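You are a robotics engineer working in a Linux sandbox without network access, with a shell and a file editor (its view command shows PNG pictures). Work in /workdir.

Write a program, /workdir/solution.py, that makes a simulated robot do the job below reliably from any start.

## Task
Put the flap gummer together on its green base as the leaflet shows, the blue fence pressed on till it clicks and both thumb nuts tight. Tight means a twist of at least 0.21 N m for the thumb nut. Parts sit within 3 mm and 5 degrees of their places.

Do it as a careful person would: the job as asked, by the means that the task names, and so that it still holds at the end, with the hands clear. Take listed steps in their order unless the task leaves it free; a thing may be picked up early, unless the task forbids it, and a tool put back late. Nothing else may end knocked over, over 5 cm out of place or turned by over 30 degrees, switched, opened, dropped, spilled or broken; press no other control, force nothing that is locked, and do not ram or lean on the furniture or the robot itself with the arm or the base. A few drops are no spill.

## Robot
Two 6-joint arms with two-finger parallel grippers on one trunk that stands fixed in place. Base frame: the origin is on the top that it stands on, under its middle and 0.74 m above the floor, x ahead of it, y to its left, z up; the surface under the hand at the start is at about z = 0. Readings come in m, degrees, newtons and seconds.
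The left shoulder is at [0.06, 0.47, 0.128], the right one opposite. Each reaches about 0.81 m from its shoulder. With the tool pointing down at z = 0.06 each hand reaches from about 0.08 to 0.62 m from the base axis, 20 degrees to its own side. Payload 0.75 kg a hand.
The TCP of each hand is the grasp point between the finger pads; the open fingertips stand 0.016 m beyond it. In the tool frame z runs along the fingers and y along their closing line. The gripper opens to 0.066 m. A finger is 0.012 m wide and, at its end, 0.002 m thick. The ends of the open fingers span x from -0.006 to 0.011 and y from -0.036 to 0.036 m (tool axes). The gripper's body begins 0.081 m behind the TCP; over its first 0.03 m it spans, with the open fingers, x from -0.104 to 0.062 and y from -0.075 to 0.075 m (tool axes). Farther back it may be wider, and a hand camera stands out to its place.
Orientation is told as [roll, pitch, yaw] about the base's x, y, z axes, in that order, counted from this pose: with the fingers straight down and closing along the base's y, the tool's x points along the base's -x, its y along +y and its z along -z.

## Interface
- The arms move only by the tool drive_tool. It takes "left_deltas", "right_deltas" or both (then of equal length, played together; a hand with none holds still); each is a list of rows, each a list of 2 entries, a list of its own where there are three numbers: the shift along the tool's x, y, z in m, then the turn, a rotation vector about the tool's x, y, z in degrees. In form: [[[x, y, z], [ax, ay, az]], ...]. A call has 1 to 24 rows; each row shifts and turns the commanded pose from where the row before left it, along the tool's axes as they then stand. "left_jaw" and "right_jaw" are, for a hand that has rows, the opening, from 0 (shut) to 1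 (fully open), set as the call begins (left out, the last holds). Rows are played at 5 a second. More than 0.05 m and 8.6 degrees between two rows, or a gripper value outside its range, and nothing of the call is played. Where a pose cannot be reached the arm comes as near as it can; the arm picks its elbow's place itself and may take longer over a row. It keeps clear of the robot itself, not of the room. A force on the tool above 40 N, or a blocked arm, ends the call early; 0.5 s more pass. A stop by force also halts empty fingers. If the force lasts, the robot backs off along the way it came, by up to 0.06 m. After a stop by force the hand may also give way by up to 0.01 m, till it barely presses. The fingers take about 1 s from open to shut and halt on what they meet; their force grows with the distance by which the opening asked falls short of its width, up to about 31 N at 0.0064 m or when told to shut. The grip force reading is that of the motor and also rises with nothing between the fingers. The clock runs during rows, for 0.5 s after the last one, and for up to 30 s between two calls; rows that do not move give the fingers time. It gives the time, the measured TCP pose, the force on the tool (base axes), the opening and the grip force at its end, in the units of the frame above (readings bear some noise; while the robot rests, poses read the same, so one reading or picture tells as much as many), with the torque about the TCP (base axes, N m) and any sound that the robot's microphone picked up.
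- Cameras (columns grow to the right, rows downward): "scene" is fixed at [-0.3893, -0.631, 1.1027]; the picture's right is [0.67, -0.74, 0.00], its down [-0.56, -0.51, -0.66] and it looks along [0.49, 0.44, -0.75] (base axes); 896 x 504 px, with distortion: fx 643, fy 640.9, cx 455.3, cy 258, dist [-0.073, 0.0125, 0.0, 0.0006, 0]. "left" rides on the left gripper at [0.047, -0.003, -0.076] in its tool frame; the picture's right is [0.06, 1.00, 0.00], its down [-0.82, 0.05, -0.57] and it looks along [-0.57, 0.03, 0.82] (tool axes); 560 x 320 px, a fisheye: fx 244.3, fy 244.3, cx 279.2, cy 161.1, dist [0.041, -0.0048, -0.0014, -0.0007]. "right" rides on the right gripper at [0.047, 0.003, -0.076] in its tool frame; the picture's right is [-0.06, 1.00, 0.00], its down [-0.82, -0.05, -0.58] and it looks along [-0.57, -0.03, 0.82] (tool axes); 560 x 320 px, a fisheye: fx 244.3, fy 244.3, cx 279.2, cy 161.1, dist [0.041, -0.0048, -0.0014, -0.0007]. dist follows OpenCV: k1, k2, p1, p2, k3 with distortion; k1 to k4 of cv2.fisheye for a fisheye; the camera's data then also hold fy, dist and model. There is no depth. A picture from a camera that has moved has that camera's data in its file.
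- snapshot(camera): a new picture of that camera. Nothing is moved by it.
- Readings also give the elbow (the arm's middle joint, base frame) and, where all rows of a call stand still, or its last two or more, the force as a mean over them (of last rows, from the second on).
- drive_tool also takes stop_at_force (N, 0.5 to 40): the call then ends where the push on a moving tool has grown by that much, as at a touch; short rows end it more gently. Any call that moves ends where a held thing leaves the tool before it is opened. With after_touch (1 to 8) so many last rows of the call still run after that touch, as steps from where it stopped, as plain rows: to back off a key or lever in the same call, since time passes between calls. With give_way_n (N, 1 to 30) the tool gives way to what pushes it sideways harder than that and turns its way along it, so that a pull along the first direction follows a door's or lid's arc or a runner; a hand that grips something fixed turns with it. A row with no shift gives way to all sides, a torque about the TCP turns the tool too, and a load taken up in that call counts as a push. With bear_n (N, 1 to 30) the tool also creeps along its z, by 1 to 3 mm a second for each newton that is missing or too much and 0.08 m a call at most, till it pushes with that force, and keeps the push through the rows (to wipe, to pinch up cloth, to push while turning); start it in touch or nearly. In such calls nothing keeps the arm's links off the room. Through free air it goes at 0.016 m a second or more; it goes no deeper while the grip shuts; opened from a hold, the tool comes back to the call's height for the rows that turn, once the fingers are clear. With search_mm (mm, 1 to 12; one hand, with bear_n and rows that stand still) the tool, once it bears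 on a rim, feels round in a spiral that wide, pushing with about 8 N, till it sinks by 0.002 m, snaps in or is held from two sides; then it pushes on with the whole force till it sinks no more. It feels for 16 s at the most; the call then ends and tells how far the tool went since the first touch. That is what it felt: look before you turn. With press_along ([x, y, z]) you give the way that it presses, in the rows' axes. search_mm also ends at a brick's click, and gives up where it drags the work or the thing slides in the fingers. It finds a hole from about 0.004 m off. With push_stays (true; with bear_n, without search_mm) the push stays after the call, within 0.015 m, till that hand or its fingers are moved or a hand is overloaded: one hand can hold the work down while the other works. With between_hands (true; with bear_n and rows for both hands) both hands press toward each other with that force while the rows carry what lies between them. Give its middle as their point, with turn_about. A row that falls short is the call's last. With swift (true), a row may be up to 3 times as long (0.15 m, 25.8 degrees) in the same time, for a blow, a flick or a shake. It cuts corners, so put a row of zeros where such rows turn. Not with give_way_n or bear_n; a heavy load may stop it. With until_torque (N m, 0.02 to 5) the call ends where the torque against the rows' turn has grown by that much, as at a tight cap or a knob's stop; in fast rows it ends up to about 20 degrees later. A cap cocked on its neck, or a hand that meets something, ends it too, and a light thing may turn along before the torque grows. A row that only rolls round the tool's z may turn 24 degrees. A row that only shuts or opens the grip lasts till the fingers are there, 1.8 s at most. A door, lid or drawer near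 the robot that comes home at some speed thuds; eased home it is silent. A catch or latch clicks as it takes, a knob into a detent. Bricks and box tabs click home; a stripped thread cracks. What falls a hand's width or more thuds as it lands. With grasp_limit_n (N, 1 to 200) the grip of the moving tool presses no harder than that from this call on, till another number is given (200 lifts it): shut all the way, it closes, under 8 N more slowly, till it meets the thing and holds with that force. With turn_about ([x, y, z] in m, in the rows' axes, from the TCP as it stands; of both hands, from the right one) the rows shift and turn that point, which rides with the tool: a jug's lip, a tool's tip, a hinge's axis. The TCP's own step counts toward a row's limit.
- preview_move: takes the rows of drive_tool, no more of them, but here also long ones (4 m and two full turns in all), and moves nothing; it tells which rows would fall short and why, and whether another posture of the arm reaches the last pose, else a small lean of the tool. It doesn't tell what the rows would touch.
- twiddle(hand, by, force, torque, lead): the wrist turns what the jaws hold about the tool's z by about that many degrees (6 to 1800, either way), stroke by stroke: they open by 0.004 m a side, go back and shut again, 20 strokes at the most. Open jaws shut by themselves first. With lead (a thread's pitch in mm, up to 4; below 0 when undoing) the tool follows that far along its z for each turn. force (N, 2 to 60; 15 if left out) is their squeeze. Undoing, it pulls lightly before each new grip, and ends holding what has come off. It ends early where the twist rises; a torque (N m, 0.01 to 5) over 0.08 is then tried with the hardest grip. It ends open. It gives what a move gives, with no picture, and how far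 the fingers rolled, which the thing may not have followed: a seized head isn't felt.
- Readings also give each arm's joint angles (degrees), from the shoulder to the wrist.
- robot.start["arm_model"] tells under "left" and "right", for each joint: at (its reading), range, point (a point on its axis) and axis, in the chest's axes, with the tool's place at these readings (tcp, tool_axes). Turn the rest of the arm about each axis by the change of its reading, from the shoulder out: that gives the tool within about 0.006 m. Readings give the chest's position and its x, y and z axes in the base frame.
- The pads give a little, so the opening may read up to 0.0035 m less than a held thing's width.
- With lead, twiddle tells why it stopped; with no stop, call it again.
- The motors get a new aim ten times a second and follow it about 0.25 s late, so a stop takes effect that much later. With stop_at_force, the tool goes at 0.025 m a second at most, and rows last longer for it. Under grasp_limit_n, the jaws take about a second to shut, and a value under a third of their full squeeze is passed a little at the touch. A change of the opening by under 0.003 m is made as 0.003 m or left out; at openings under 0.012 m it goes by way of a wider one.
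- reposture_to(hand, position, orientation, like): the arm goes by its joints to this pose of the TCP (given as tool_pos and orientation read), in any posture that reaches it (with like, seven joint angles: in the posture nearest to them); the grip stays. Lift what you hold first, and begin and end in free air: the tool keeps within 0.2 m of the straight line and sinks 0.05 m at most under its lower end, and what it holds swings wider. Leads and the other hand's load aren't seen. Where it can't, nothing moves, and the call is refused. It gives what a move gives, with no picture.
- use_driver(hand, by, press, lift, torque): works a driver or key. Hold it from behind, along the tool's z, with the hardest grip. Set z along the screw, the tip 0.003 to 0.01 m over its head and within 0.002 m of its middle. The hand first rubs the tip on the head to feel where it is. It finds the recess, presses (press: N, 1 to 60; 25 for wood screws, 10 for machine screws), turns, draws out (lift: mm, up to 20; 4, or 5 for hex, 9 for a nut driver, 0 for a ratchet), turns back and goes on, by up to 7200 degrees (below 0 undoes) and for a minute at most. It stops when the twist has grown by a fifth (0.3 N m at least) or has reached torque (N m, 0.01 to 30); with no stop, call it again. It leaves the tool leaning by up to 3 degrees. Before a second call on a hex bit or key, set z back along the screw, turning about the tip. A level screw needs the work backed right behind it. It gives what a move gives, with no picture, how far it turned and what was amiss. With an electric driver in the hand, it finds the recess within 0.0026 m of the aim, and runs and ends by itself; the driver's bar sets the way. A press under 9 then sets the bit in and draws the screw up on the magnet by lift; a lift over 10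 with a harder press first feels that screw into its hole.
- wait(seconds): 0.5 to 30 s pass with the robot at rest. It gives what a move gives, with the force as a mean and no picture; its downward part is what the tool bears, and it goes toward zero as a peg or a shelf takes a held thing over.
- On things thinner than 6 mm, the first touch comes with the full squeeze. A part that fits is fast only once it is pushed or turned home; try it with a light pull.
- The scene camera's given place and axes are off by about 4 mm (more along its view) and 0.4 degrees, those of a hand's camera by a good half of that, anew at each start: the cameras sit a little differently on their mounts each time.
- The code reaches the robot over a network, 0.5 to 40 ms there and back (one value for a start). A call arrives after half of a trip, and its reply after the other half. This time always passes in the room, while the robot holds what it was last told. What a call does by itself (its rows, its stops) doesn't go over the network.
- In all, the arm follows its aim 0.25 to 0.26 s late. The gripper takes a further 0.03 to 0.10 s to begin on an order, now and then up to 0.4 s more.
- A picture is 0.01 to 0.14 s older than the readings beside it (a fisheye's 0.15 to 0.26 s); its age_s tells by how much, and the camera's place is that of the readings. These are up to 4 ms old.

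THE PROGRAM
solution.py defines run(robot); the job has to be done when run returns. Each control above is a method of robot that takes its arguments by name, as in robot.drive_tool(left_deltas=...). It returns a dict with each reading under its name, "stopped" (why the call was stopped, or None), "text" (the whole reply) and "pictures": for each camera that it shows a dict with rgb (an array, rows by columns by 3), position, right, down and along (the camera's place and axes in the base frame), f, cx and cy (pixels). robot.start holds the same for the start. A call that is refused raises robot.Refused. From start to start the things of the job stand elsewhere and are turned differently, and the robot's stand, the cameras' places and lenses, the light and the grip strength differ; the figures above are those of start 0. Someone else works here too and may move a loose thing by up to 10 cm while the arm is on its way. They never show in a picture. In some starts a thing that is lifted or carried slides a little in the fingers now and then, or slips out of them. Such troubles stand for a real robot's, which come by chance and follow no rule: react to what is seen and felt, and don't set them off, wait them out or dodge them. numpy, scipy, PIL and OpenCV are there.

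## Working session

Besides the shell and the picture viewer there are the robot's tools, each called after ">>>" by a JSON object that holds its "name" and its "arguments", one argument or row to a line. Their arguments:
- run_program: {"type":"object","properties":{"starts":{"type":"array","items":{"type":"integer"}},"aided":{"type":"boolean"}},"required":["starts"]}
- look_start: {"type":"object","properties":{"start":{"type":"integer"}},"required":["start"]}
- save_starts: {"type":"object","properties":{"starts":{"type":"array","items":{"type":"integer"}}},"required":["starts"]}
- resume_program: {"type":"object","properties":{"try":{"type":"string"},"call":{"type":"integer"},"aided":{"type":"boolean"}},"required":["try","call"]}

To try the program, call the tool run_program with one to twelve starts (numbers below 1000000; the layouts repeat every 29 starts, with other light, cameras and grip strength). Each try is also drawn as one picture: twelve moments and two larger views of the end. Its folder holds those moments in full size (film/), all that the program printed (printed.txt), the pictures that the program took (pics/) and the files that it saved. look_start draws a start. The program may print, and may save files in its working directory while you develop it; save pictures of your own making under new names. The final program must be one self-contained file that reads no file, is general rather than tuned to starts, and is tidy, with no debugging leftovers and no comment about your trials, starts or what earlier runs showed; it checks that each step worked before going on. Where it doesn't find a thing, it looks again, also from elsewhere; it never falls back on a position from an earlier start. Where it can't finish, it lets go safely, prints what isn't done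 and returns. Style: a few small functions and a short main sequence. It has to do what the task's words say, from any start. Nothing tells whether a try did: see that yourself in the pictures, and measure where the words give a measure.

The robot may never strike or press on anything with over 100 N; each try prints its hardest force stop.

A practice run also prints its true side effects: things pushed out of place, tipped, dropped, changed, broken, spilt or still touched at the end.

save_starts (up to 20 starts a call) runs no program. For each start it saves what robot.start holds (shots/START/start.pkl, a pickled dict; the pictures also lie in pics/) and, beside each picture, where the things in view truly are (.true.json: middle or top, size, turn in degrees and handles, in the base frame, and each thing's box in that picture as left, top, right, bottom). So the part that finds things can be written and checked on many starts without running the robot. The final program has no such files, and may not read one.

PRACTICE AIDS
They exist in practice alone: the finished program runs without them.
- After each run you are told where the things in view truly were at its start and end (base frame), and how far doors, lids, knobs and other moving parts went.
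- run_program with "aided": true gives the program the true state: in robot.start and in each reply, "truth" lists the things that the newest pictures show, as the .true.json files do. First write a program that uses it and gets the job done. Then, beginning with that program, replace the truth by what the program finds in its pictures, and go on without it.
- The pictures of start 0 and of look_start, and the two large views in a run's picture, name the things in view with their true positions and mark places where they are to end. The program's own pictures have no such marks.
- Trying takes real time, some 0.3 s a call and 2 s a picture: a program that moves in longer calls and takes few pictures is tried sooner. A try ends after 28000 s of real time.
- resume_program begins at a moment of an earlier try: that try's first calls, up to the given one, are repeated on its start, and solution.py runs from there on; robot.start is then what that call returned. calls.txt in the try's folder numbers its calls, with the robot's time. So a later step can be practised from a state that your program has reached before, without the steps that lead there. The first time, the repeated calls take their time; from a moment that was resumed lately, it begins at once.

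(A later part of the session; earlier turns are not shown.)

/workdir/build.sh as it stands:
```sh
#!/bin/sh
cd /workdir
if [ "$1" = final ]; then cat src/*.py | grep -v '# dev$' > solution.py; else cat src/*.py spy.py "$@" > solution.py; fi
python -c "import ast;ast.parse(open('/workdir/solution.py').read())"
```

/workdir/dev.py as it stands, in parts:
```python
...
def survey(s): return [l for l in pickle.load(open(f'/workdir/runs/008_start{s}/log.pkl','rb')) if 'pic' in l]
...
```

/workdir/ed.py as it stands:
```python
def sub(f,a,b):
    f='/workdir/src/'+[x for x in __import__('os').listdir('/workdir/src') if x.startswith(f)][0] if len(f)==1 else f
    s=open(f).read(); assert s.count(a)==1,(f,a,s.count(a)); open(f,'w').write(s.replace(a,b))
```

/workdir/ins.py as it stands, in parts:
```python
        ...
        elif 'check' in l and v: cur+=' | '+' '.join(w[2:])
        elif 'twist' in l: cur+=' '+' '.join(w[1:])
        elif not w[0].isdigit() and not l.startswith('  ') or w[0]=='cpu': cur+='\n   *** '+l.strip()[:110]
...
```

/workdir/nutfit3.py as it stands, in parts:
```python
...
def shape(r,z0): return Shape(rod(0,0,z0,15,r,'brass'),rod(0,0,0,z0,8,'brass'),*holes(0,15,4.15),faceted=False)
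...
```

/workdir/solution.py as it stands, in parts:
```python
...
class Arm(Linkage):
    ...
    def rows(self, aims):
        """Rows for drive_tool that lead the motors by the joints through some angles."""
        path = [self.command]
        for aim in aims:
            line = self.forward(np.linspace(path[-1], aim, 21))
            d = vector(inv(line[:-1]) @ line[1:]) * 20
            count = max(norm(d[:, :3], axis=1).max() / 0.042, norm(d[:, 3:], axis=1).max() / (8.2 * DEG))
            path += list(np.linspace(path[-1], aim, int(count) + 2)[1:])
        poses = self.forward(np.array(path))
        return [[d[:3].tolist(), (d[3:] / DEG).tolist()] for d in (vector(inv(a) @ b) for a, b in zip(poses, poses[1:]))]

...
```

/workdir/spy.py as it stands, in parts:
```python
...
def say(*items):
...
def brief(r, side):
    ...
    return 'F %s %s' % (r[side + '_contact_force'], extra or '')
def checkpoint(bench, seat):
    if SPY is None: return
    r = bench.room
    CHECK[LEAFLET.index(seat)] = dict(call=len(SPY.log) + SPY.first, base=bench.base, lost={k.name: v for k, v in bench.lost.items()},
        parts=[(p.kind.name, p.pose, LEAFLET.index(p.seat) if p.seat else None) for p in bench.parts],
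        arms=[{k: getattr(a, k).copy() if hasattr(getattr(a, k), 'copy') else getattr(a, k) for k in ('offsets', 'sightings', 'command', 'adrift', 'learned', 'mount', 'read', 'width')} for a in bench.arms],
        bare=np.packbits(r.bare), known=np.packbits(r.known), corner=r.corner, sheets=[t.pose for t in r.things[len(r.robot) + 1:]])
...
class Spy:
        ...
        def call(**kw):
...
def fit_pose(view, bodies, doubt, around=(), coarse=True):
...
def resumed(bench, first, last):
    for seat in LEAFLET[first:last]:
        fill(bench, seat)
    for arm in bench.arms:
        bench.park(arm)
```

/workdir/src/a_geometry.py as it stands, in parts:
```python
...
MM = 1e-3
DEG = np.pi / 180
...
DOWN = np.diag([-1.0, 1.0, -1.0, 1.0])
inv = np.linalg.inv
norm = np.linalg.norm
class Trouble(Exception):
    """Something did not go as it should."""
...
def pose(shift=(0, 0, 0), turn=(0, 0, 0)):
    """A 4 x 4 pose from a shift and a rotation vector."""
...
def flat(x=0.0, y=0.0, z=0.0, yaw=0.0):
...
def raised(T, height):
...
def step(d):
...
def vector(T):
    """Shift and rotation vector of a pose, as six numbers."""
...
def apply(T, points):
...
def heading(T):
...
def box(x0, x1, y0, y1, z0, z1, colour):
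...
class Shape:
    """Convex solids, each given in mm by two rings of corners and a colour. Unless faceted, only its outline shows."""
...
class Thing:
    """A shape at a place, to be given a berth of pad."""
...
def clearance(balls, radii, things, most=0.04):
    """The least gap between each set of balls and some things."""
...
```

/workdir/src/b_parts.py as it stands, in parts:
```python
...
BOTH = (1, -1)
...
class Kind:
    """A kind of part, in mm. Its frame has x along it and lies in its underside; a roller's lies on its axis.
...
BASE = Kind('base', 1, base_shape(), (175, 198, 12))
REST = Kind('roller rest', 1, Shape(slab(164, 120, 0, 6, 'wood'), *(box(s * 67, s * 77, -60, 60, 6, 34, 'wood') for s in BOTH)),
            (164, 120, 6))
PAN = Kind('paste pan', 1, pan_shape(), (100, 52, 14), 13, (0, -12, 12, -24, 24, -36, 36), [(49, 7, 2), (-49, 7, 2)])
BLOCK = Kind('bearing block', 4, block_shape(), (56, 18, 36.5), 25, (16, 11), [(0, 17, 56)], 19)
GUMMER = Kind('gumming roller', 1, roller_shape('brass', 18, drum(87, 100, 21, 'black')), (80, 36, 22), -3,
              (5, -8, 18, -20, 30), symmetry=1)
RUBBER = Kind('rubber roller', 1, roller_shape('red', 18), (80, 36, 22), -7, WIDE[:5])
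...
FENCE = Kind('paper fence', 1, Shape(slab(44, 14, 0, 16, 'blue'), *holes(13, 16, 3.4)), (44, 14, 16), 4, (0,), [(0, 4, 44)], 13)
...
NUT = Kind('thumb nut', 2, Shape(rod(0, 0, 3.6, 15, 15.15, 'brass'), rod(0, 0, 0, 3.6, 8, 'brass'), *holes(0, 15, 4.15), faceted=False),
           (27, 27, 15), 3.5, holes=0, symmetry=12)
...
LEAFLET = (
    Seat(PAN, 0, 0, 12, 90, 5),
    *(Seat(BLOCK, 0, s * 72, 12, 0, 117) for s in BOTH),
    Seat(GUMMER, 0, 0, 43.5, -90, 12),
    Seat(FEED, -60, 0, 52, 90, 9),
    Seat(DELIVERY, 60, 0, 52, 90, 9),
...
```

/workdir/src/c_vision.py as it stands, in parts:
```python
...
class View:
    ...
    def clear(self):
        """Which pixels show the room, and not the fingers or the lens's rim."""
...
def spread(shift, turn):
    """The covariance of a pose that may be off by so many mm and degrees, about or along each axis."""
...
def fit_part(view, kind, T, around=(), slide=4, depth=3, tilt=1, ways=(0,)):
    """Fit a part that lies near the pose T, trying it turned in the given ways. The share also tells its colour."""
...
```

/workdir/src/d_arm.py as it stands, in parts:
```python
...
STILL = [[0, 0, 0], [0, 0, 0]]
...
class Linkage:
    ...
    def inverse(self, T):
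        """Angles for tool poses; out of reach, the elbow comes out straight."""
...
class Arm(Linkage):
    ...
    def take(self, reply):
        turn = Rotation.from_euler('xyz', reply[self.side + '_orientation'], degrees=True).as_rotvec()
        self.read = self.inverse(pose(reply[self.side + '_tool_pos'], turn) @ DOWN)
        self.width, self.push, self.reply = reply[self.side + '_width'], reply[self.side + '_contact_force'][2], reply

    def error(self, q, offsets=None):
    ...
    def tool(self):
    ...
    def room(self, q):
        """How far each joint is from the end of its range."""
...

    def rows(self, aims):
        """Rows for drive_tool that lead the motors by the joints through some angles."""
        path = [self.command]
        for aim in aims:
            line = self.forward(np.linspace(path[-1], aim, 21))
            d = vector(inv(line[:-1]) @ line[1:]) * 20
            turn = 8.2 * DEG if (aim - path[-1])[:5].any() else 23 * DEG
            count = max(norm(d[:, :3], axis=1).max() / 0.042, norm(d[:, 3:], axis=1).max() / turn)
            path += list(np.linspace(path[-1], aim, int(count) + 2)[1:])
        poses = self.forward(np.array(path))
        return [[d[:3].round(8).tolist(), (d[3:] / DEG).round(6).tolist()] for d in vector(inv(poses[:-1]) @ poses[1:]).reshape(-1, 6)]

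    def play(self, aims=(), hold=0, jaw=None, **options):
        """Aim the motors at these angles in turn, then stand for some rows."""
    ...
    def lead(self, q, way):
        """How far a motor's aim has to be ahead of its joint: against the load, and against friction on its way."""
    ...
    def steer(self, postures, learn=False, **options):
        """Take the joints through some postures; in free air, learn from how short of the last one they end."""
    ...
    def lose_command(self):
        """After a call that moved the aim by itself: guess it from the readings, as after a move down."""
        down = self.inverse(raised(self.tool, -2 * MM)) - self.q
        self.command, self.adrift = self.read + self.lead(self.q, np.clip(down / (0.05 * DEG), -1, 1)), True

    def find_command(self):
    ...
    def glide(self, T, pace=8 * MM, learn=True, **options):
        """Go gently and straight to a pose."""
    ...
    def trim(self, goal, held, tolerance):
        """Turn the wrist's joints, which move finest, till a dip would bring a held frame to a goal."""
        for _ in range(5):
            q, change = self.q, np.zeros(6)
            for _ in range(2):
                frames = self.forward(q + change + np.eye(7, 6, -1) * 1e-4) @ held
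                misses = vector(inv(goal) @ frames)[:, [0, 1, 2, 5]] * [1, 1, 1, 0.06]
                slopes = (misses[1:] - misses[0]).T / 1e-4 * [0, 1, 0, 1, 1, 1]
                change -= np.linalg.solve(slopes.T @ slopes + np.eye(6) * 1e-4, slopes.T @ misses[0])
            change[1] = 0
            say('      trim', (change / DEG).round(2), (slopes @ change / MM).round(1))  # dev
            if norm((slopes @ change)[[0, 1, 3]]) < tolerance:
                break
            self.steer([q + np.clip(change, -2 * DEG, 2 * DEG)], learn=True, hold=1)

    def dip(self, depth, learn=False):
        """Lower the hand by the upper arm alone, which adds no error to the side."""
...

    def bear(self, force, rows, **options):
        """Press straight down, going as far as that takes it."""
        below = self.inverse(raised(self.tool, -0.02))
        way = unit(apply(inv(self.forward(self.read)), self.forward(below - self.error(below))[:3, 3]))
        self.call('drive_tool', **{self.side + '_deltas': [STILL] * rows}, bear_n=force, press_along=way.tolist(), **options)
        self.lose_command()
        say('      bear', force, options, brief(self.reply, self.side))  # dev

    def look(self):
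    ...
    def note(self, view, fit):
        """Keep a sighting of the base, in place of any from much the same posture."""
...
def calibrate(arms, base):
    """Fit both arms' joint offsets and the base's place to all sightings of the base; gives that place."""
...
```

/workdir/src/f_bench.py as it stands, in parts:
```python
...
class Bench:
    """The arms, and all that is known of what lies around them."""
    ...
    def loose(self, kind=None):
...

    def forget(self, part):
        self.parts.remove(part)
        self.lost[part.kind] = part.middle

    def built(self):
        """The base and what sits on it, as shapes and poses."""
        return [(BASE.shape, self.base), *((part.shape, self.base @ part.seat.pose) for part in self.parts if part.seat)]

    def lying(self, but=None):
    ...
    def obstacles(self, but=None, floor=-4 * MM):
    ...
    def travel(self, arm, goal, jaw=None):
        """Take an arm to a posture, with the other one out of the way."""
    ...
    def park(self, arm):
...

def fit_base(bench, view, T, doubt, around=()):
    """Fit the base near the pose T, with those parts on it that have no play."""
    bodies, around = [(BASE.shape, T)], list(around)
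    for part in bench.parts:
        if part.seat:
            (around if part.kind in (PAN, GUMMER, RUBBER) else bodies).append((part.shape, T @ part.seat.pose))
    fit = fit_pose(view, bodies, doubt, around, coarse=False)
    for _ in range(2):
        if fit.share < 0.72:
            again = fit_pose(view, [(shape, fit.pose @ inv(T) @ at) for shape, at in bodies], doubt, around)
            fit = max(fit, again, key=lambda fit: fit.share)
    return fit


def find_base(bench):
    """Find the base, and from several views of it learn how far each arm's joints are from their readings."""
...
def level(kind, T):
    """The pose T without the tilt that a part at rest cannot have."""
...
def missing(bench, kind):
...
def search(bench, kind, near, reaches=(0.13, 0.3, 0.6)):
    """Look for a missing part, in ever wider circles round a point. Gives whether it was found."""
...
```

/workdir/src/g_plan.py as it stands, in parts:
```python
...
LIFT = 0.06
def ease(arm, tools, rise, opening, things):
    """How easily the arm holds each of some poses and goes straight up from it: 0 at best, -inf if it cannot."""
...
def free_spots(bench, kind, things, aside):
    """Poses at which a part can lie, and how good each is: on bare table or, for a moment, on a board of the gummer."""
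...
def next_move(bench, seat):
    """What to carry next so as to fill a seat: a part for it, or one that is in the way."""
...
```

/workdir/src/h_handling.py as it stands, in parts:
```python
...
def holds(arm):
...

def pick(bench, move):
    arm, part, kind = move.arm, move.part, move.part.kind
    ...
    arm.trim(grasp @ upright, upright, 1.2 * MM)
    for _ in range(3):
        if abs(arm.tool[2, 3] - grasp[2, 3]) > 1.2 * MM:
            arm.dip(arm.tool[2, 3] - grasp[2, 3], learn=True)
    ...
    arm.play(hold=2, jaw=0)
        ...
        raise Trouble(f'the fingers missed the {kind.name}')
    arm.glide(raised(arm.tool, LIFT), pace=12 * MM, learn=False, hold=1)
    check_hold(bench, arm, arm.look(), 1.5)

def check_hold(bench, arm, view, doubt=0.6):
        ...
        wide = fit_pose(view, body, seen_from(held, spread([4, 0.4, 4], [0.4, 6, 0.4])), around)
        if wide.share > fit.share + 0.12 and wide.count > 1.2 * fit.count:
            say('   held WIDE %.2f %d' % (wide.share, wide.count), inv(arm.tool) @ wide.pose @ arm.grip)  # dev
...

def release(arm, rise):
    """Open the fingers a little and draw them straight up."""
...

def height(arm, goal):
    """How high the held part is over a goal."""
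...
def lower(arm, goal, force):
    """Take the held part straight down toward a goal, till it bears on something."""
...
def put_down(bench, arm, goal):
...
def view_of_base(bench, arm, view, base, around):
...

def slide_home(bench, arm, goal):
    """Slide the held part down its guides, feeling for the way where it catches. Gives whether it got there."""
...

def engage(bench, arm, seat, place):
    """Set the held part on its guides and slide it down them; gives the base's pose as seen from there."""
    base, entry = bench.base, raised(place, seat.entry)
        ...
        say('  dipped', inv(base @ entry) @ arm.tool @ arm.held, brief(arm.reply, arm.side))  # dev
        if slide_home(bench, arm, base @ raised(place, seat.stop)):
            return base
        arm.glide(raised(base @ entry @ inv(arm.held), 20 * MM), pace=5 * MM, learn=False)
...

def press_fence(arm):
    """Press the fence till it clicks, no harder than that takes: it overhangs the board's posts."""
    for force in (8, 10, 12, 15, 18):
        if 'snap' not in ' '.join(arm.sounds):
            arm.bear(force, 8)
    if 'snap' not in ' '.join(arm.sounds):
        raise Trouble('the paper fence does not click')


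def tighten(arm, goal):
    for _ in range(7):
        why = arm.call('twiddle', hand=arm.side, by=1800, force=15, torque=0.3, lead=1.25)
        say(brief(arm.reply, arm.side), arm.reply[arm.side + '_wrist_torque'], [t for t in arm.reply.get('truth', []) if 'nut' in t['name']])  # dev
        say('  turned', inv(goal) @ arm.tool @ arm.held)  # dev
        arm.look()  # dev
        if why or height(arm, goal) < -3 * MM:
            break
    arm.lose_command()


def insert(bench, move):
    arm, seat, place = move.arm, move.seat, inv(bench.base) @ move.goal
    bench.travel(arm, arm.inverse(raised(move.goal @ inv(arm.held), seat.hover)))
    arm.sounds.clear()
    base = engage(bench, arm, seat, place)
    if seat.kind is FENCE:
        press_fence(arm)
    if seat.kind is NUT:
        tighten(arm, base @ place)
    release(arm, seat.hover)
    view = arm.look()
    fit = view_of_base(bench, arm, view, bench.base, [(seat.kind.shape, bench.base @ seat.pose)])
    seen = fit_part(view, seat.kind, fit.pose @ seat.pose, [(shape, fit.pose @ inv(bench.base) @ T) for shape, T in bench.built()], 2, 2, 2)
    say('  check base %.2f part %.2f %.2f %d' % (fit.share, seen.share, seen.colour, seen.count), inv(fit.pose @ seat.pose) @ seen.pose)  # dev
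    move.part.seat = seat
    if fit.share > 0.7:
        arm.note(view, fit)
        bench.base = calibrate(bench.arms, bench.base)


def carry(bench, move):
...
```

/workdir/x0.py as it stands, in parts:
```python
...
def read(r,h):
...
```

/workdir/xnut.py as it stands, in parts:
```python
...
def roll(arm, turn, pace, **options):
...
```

View /workdir/v/a.png

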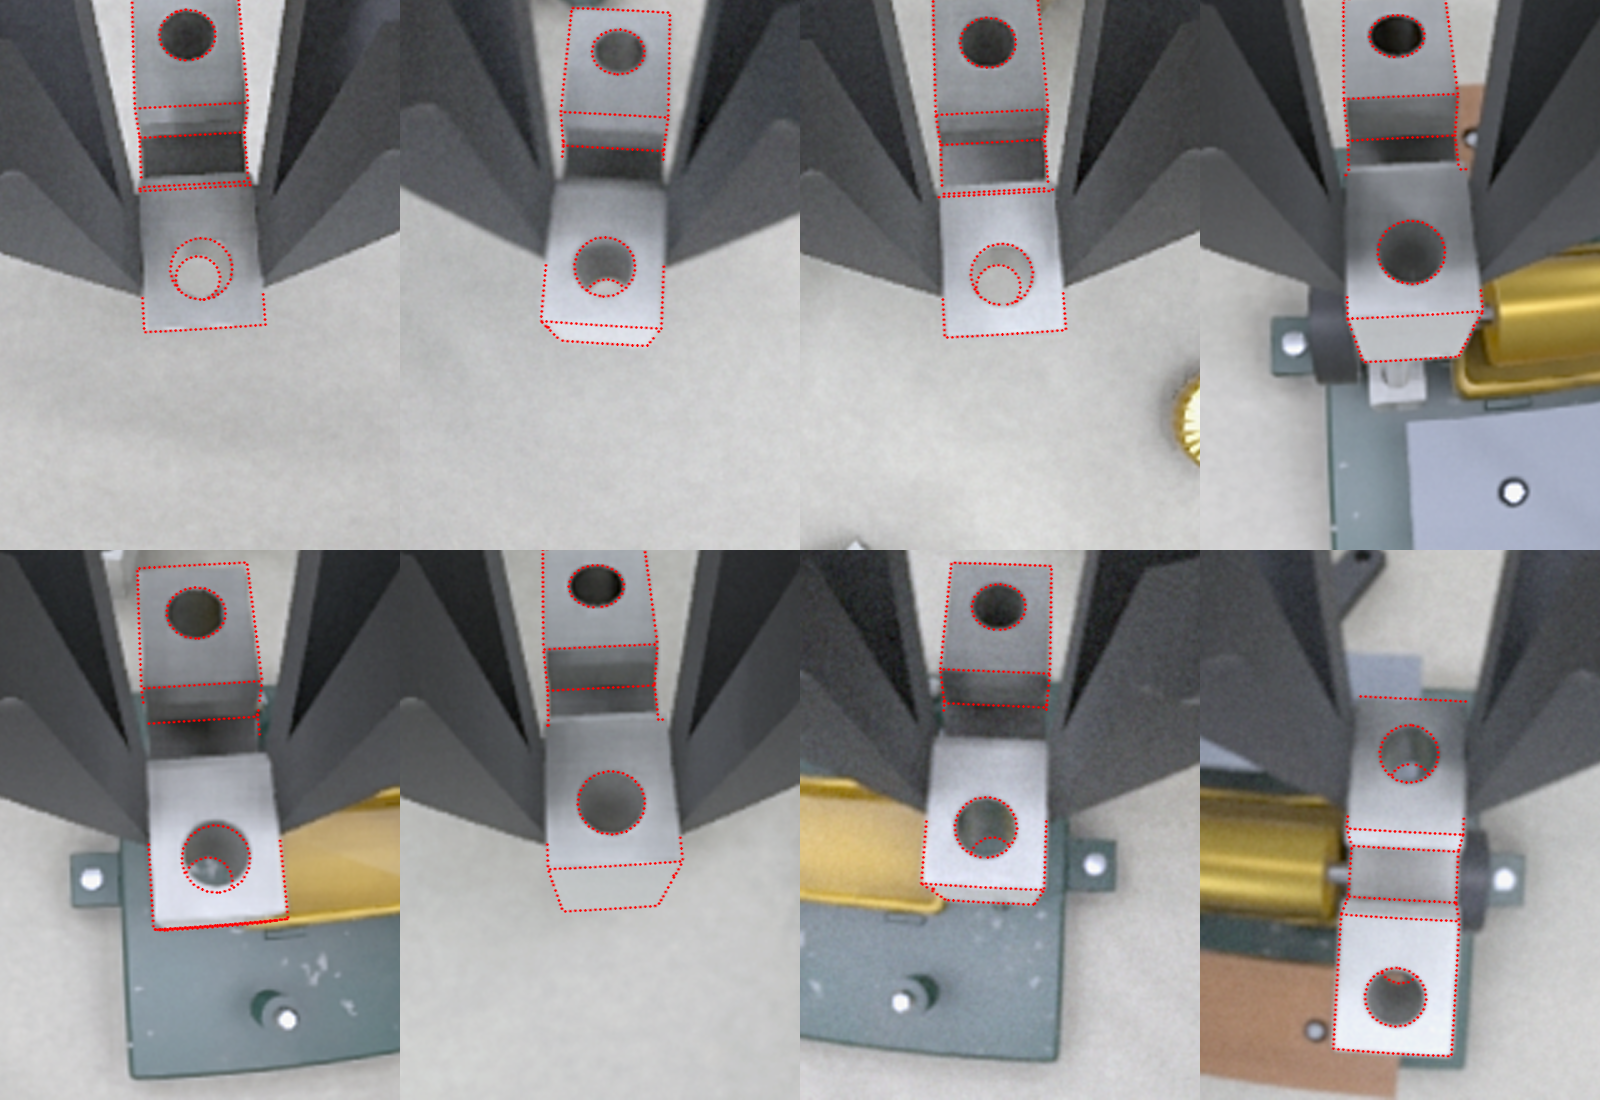

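```bash
cd /workdir && python - <<'E'
from ed import sub
sub('b',"(80, 36, 22), -3,","(80, 36, 22), -3.5,")
sub('d',"""            turn = 8.2 * DEG if (aim - path[-1])[:5].any() else 23 * DEG
            count = max(norm(d[:, :3], axis=1).max() / 0.042, norm(d[:, 3:], axis=1).max() / turn)
""","""            count = max(norm(d[:, :3], axis=1).max() / 0.042, norm(d[:, 3:], axis=1).max() / (8.2 * DEG))
""")
sub('d',"""        return [[d[:3].round(8).tolist(), (d[3:] / DEG).round(6).tolist()] for d in vector(inv(poses[:-1]) @ poses[1:]).reshape(-1, 6)]""",
"""        return [[d[:3].tolist(), (d[3:] / DEG).tolist()] for d in (vector(inv(a) @ b) for a, b in zip(poses, poses[1:]))]""")
sub('d',"""        self.width, self.push, self.reply = reply[self.side + '_width'], reply[self.side + '_contact_force'][2], reply
""","""        self.push, self.twist = reply[self.side + '_contact_force'][2], reply[self.side + '_wrist_torque'][2]
        self.width, self.reply = reply[self.side + '_width'], reply
""")
sub('d','''        """After a call that moved the aim by itself: guess it from the readings, as after a move down."""
        down = self.inverse(raised(self.tool, -2 * MM)) - self.q
        self.command, self.adrift = self.read + self.lead(self.q, np.clip(down / (0.05 * DEG), -1, 1)), True
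''','''        """After a call that moved the aim by itself: guess it from the readings, and from how hard the hand bears down."""
        down = np.clip((self.inverse(raised(self.tool, -2 * MM)) - self.q) / (0.05 * DEG), -1, 1)
        self.command, self.adrift = self.read + self.lead(self.q, down * np.clip(0.3 + self.push / 10, 0, 1)), True
''')
sub('d','''    def bear(self, force''','''    def roll(self, angle, pace, **options):
        """Roll the hand to an angle, pace degrees a row; gives why it stopped short, if it did."""
        turn = (angle - self.command[5]) / DEG
        count = int(abs(turn) / pace) + 1
        self.command = np.r_[self.command[:5], angle]
        return self.call('drive_tool', **{self.side + '_deltas': [[[0, 0, 0], [0, 0, turn / count]]] * count + [STILL]}, **options)

    def bear(self, force''')
sub('f','''    def built(self):
        """The base and what sits on it, as shapes and poses."""
        return [(BASE.shape, self.base), *((part.shape, self.base @ part.seat.pose) for part in self.parts if part.seat)]
''','''    def built(self, base=None, but=None):
        """The base and what sits on it, as shapes and poses."""
        base = self.base if base is None else base
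        return [(BASE.shape, base), *((part.shape, base @ part.seat.pose) for part in self.parts if part.seat not in (None, but))]
''')
sub('f','''def fit_base(bench, view, T, doubt, around=()):''','''def fit_base(bench, view, T, doubt, around=()):''')
sub('f',"(PAN, GUMMER, RUBBER) else","(PAN, GUMMER, RUBBER, NUT) else")
sub('f','''    def forget(self, part):''','''    def filled(self, seat):
        return any(part.seat is seat for part in self.parts)

    def forget(self, part):''')
s=open('src/h_handling.py').read()
a=s.index('def release('); b=s.index('def height(')
s=s[:a]+'''def withdraw(arm, opening, rise):
    """Ease off, open the fingers and draw them straight up."""
    arm.steer([arm.q])
    arm.play(hold=2, jaw=opening)
    top = raised(arm.tool, rise)
    arm.glide(raised(arm.tool, 0.02), pace=5 * MM, learn=False)
    arm.glide(top, pace=15 * MM, learn=False, hold=1)


def release(arm, rise):
    part, arm.part = arm.part, None
    part.pose = level(part.kind, arm.tool @ arm.held)
    withdraw(arm, arm.span + (6 if part.kind.rolls else 9) * MM, rise)


'''+s[b:]
a=s.index('def slide_home('); b=s.index('def engage(')
s=s[:a]+'''def slide_home(arm, goal):
    """Slide the held part down its guides, feeling for the way where it catches. Gives whether it got there."""
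    felt = 0
    for catches in range(7):
        lower(arm, goal, 7)
        if height(arm, goal) < (1.3, 2.0, 3.0)[min(felt, 2)] * MM:
            return True
        felt += height(arm, goal) < 4 * MM
        if catches % 3 < 2:
            arm.bear(6, 4, search_mm=3 + catches % 3)
        else:
            aside = flat(yaw=2.4 * catches)[:3, 0] * 1.5 * MM
            arm.glide(pose(aside) @ raised(goal @ inv(arm.held), height(arm, goal) + 4 * MM), learn=False)
            arm.dip(7 * MM)
        say('  caught', catches, inv(goal) @ arm.tool @ arm.held, brief(arm.reply, arm.side))  # dev
    return False


'''+s[b:]
s=s.replace("slide_home(bench, arm, base @","slide_home(arm, base @").replace("def engage(bench, arm, seat, place):\n    \"\"\"Set the held part on its guides and slide it down them; gives the base's pose as seen from there.\"\"\"","def engage(bench, arm, seat, place):\n    \"\"\"Set the held part on its guides and slide it down them.\"\"\"").replace("seat.stop)):\n            return base","seat.stop)):\n            return").replace("    for _ in range(3):\n        base = line_up","    for _ in range(2):\n        base = line_up")
s=s.replace("if wide.share > fit.share + 0.12 and wide.count > 1.2 * fit.count:","if wide.share > max(fit.share + 0.2, 0.55) and wide.count > 1.3 * fit.count:")
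s=s.replace("""    arm.glide(raised(arm.tool, LIFT), pace=12 * MM, learn=False, hold=1)
    check_hold""","""    arm.glide(raised(arm.tool, clear_rise(bench, arm)), pace=12 * MM, learn=False, hold=1)
    check_hold""").replace('''def pick(bench, move):''','''def clear_rise(bench, arm):
    """How far to lift the hand so that it is free, with its part off any post."""
    if arm.part and clearance(apply(arm.tool @ arm.held, arm.part.shape.dots)[None], 0, [Thing(POSTS, bench.base)])[0] < 0:
        return max(POSTS.high[2] + 0.015 - (arm.tool @ arm.held)[2, 3] + arm.part.kind.rise, LIFT)
    return LIFT


def pick(bench, move):''')
a=s.index('def press_fence(')
s=s[:a]+'''def press_fence(arm):
    """Press the fence till it clicks, no harder than that takes: it overhangs the board's posts."""
    for force in (8, 10, 12, 15, 18):
        if not arm.heard('snap'):
            arm.bear(force, 8)
    if not arm.heard('snap'):
        raise Trouble('the paper fence does not click')


def inspect(bench, arm, part, seat):
    """Look at a part that was let go on its seat, and bring its pose up to date. Gives whether it sits right."""
    view, place = arm.look(), raised(seat.pose, seat.stop * (seat.kind is NUT))
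    base = view_of_base(bench, arm, view, bench.base, [(part.shape, bench.base @ place)])
    fit = fit_part(view, part.kind, base.pose @ place, bench.built(base.pose), 2, 2, 2)
    miss = vector(inv(base.pose @ place) @ fit.pose)
    say('  check base %.2f part %.2f %.2f %d' % (base.share, fit.share, fit.colour, fit.count), step(miss))  # dev
    if fit.share > 0.5:
        part.pose = bench.base @ inv(base.pose) @ fit.pose
    if base.share > 0.7:
        arm.note(view, base)
        bench.base = calibrate(bench.arms, bench.base)
    return fit.share > 0.35 and fit.colour > 0.2 and norm(miss[:2]) < 2.4 * MM and miss[2] < 4.5 * MM and abs(miss[4]) < 4 * DEG


def insert(bench, move):
    arm, seat = move.arm, move.seat
    bench.travel(arm, arm.inverse(raised(move.goal @ inv(arm.held), seat.hover)))
    arm.sounds.clear()
    engage(bench, arm, seat, inv(bench.base) @ move.goal)
    if seat.kind is FENCE:
        press_fence(arm)
    release(arm, seat.hover)
    for _ in range(3):
        if inspect(bench, arm, move.part, seat):
            move.part.seat = seat
            return
        arm.glide(raised(arm.tool, 0.02), hold=1, jaw=0.066)
    raise Trouble(f'the {seat.kind.name} does not sit right')


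def fill(bench, seat):
    """Carry the next part on the way to filling a seat. Gives whether it is filled."""
    for kind, near in [*bench.lost.items(), (seat.kind, bench.base[:3, 3])]:
        if missing(bench, kind) and (kind in bench.lost or not bench.loose(kind)):
            bench.lost.pop(kind, None)
            search(bench, kind, near)
    move = next_move(bench, seat)
    if move.part is None:
        raise Trouble(f'no hand can take the {seat.kind.name}')
    say(f'MOVE {move.part.kind.name} {move.arm.side} score {move.score:.1f} {"seat" if move.seat else "relay"} grip', move.part.kind.grips[move.grip] @ DOWN, 'from', move.part.pose, 'to', move.goal)  # dev
    pick(bench, move)
    if move.seat:
        insert(bench, move)
    else:
        put_down(bench, move.arm, move.goal)
    return bench.filled(seat)


# ---------------------------------------------------------------- thumb nuts

STROKE = 140 * DEG


def take_nut(bench, arm, seat, rise, heights=(0,)):
    """Bring the open fingers round a nut on its stud, by way of some heights, and shut them. Gives how high it stands."""
    for above in heights:
        view = arm.look()
        base = view_of_base(bench, arm, view, bench.base, []).pose
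        fit = fit_pose(view, [(NUT.shape, base @ raised(seat.pose, rise))], spread([0.6, 0.6, 3], 0.3), bench.built(base, seat))
        rise = (inv(base @ seat.pose) @ fit.pose)[2, 3]
        aim = raised(flat(*fit.pose[:3, 3], heading(arm.tool @ DOWN)), above + 0.5 * MM) @ NUT.grips[0]
        say('   nut %.2f' % fit.share, inv(base @ seat.pose) @ fit.pose, 'aim', inv(arm.tool) @ aim)  # dev
        if fit.share < 0.4:
            raise Trouble('the thumb nut does not show on its stud')
        if norm(aim[:3, 3] - arm.tool[:3, 3]) > 1.6 * MM:
            arm.glide(aim, pace=6 * MM, hold=1)
    arm.play(hold=1, jaw=0)
    if abs(arm.width - NUT.widths[0]) > 5 * MM:
        raise Trouble('the fingers missed the thumb nut')
    return rise


def pull_up(arm, idle):
    """Turn the nut on in small steps while it takes more twist; gives the most that it took, beyond the wrist's friction."""
    twists, most = [], 0
    for steps in range(12):
        arm.roll(arm.command[5] + 4 * DEG, 5)
        twists.append(arm.twist - idle)
        most = max(most, np.mean([0, *twists][-2:]))
        if most > 0.36 or (steps > 3 and most < 0.1):
            break
    say('  twists', np.round(twists, 2), 'idle', idle, 'w', arm.width)  # dev
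    return most


def tighten(bench, seat):
    """Run a nut down its thread, stroke by stroke, and pull it up. Gives whether it is tight."""
    tools, opening = bench.base @ seat.pose @ NUT.turns @ NUT.grips[0], NUT.widths[0] + 11 * MM
    arm = max(bench.arms, key=lambda arm: ease(arm, tools, LIFT, opening, bench.room.things).max())
    bench.travel(arm, np.r_[arm.inverse(raised(tools[0], 0.05))[:5], -STROKE - 20 * DEG], jaw=opening)
    say(f'MOVE tighten nut {arm.side} score 0 turn')  # dev
    idle = []
    for angle in np.linspace(-STROKE - 15 * DEG, -STROKE, 4):
        arm.roll(angle, 6)
        idle.append(arm.twist)
    rise, snug, tight = take_nut(bench, arm, seat, seat.stop / 2, (0.018, 0, 0)), False, False
    for _ in range(14):
        if snug or rise < 0.8 * MM:
            if tight := pull_up(arm, np.mean(idle)) > 0.28:
                break
        snug = arm.roll(STROKE, 16, until_torque=0.25)
        say('  stroke', (arm.read[5] / DEG).round(), arm.twist, arm.width, bool(snug))  # dev
        arm.play(hold=1, jaw=opening)
        arm.roll(-STROKE, 23)
        rise = take_nut(bench, arm, seat, rise)
    withdraw(arm, opening, LIFT)
    if tight and rise > 3.5 * MM:
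        raise Trouble('the thumb nut is stuck short of the tie bar')
    return tight


# ---------------------------------------------------------------- the job

def recover(bench):
    """After some trouble: raise the hands, and lay down what is still held."""
    for arm in bench.arms:
        if arm.part and not holds(arm):
            arm.part.pose = arm.tool @ arm.held
            bench.forget(arm.part)
            arm.part = None
        if not arm.part:
            arm.play(hold=2, jaw=max(arm.width + 8 * MM, 0.03))
        if arm.tool[2, 3] < 0.19:
            try:
                arm.glide(raised(arm.tool, clear_rise(bench, arm)), learn=False)
            except Trouble:
                arm.dip(-0.03)
        if arm.part:
            things = bench.obstacles()
            spots, scores = free_spots(bench, arm.part.kind, things, True)
            scores = scores + ease(arm, spots @ inv(arm.held), LIFT, opening(arm.span), things)
            put_down(bench, arm, spots[scores.argmax()])


def insist(bench, work, seat):
    """Repeat some work on a seat till it is done, recovering from each trouble."""
    checkpoint(bench, seat, work)  # dev
    troubles, calm = 0, True
    for _ in range(14):
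        try:
            if not calm:
                recover(bench)
            if calm := work(bench, seat) or None:
                return
            calm = True
        except Trouble as trouble:
            print(trouble)
            troubles, calm = troubles + 1, False
            if troubles == 6:
                break
    raise Trouble(f'giving up on the {seat.kind.name}')


def stand_back(bench):
    """Leave the hands empty and clear of the work."""
    for _ in range(3):
        try:
            recover(bench)
            for arm in bench.arms:
                bench.park(arm)
            return
        except Trouble as trouble:
            print(trouble)


def run(robot):
    bench = Bench(robot)
    steps = [*((fill, seat) for seat in LEAFLET), *((tighten, seat) for seat in LEAFLET if seat.kind is NUT)]
    try:
        find_base(bench)
        survey(bench)
        say('base', bench.base)  # dev
        for arm in bench.arms: say('offsets', (arm.offsets / DEG).round(1))  # dev
        for part in bench.parts: say(part.kind.name, part.pose)  # dev
        while steps:
            insist(bench, *steps[0])
            steps.pop(0)
    except Trouble as trouble:
        print(f'{trouble}; not done:', ', '.join(f'{work.__name__} {seat.kind.name}' for work, seat in steps))
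    stand_back(bench)
'''
s=s.replace("""            if calm := work(bench, seat) or None:
                return
            calm = True
""","""            calm = True
            if work(bench, seat):
                return
""")
open('src/h_handling.py','w').write(s)
sub('d','''    def rows(self, aims):''','''    def heard(self, sound):
        return any(sound in text for text in self.sounds)

    def rows(self, aims):''')
sub('b',"REST = Kind(","POSTS = Shape(*(box(-24, 24, s * 66, s * 78, 0, 129, 'steel') for s in BOTH))\nREST = Kind(")
sub('/workdir/spy.py',"""def checkpoint(bench, seat):""","""STEPS = [*((fill, seat) for seat in LEAFLET), *((tighten, seat) for seat in LEAFLET if seat.kind is NUT)]
def checkpoint(bench, seat, work):""")
sub('/workdir/spy.py',"CHECK[LEAFLET.index(seat)]","CHECK[STEPS.index((work, seat))]")
sub('/workdir/spy.py',"""    for seat in LEAFLET[first:last]:
        fill(bench, seat)
    for arm in bench.arms:
        bench.park(arm)""","""    for work, seat in STEPS[first:last]:
        insist(bench, work, seat)
    stand_back(bench)""")
sub('/workdir/ins.py',"elif 'twist' in l: cur+=' '+' '.join(w[1:])","elif 'twists' in l: cur+=' '+' '.join(w[2:])\n        elif ' nut 0' in l and v: cur+=f' {v[2]}'\n        elif 'stroke' in l: cur+='!' if 'True' in l else ','")
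E
cat reg.py; ./build.sh; python reg.py
```

```text
from dev import *
ALL=pickle.load(open('alltruth.pkl','rb'))
def test(s):
    base,arms=calibrated(s); b=Bench(Fake(start(s))); b.base=base
    L=survey(s); views=[replay(arms[l['h']],l) for l in L]
    t0=time.time(); gather(b,views,KINDS,base[:3,3],.6)
    print(s,len(b.parts),'missing',[k.name for k in KINDS if missing(b,k)],errors(b.parts,truths(L)),'%.0fs'%(time.time()-t0),flush=True)
for s in (list(map(int,sys.argv[1:])) or SV): test(s)
0 15 missing ['delivery board'] ['gumming roller: [  9.  -6. -16.] -1'] 20s
1 16 missing [] ['gumming roller: [ -3.   1. -12.] 1'] 19s
6 16 missing [] ['gumming roller: [ -5.   3. -13.] -1'] 19s
12 16 missing [] ['gumming roller: [ 1.  1. -8.] 0', 'roller rest: no truth'] 18s
18 16 missing [] ['gumming roller: [  6.  11. -14.] -1', 'rubber roller: [-14.  -7.  -4.] 1', 'paste pan: [-12.  -3.  -2.] -0', 'feed board: [-11.  -3.  -0.] -0', 'delivery board: [-10.  -4.   0.] 0', 'tie bar: [-9. -5.  1.] -0', 'bearing cap: [-10.  -3.  -2.] 0', 'thumb nut: [-11.  -5.  -2.] 42', 'roller rest: [-10.  -4.  -0.] 1'] 19s
19 16 missing [] ['gumming roller: [-5. -5. -9.] -2'] 20s
20 16 missing [] ['paste pan: [11. -6. -2.] 0', 'feed board: [ 9. -6. -2.] -0', 'delivery board: [11. -5. -2.] -1', 'tie bar: [ 9. -7. -2.] -1'] 19s
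24 16 missing [] ['gumming roller: [ 19.  -0. -22.] -3', 'rubber roller: [10.  1. -3.] -1', 'feed board: [10.  3. -3.] -1'] 18s
25 16 missing [] [] 19s
13 16 missing [] ['gumming roller: [ -2.  -0. -15.] -2', 'thumb nut: [10.  1. -2.] 57'] 20s
15 16 missing [] ['gumming roller: [-1. 24. -7.] 2', 'rubber roller: [ 0.  3. -6.] 1'] 19s
22 16 missing [] ['gumming roller: [-7. -6. -9.] 1'] 19s
```

```bash
cd /workdir && ls && wc -l src/*.py solution.py && cat build.sh
```

```text
alltruth.pkl
build.sh
cal0.pkl
cal0.py
cal1.py
cal8.pkl
det.pkl
dev.py
diag.py
ed.py
found.pkl
geo0.pkl
geo0.py
heldshow.py
heldtest.py
ins.py
lag.py
lag2.py
lib0.py
mont.py
nutfit.py
nutfit2.py
nutfit3.py
o1.txt
o2.txt
pics
reg.py
resume.py
runs
seg.sh
shots
show.py
simplan.py
solution.py
spy.py
src
src_old1
src_old2
src_old3
src_old4
start0
state.py
t.py
tl.py
v
x0.py
x1.py
x2.py
x3.py
x4.py
x5.py
xnut.py
   177 src/a_geometry.py
   137 src/b_parts.py
   298 src/c_vision.py
   275 src/d_arm.py
    61 src/e_room.py
   246 src/f_bench.py
   150 src/g_plan.py
   359 src/h_handling.py
  1792 solution.py
  3495 total
#!/bin/sh
cd /workdir
if [ "$1" = final ]; then cat src/*.py | grep -v '# dev$' > solution.py; else cat src/*.py spy.py "$@" > solution.py; fi
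python -c "import ast;ast.parse(open('/workdir/solution.py').read())"
```

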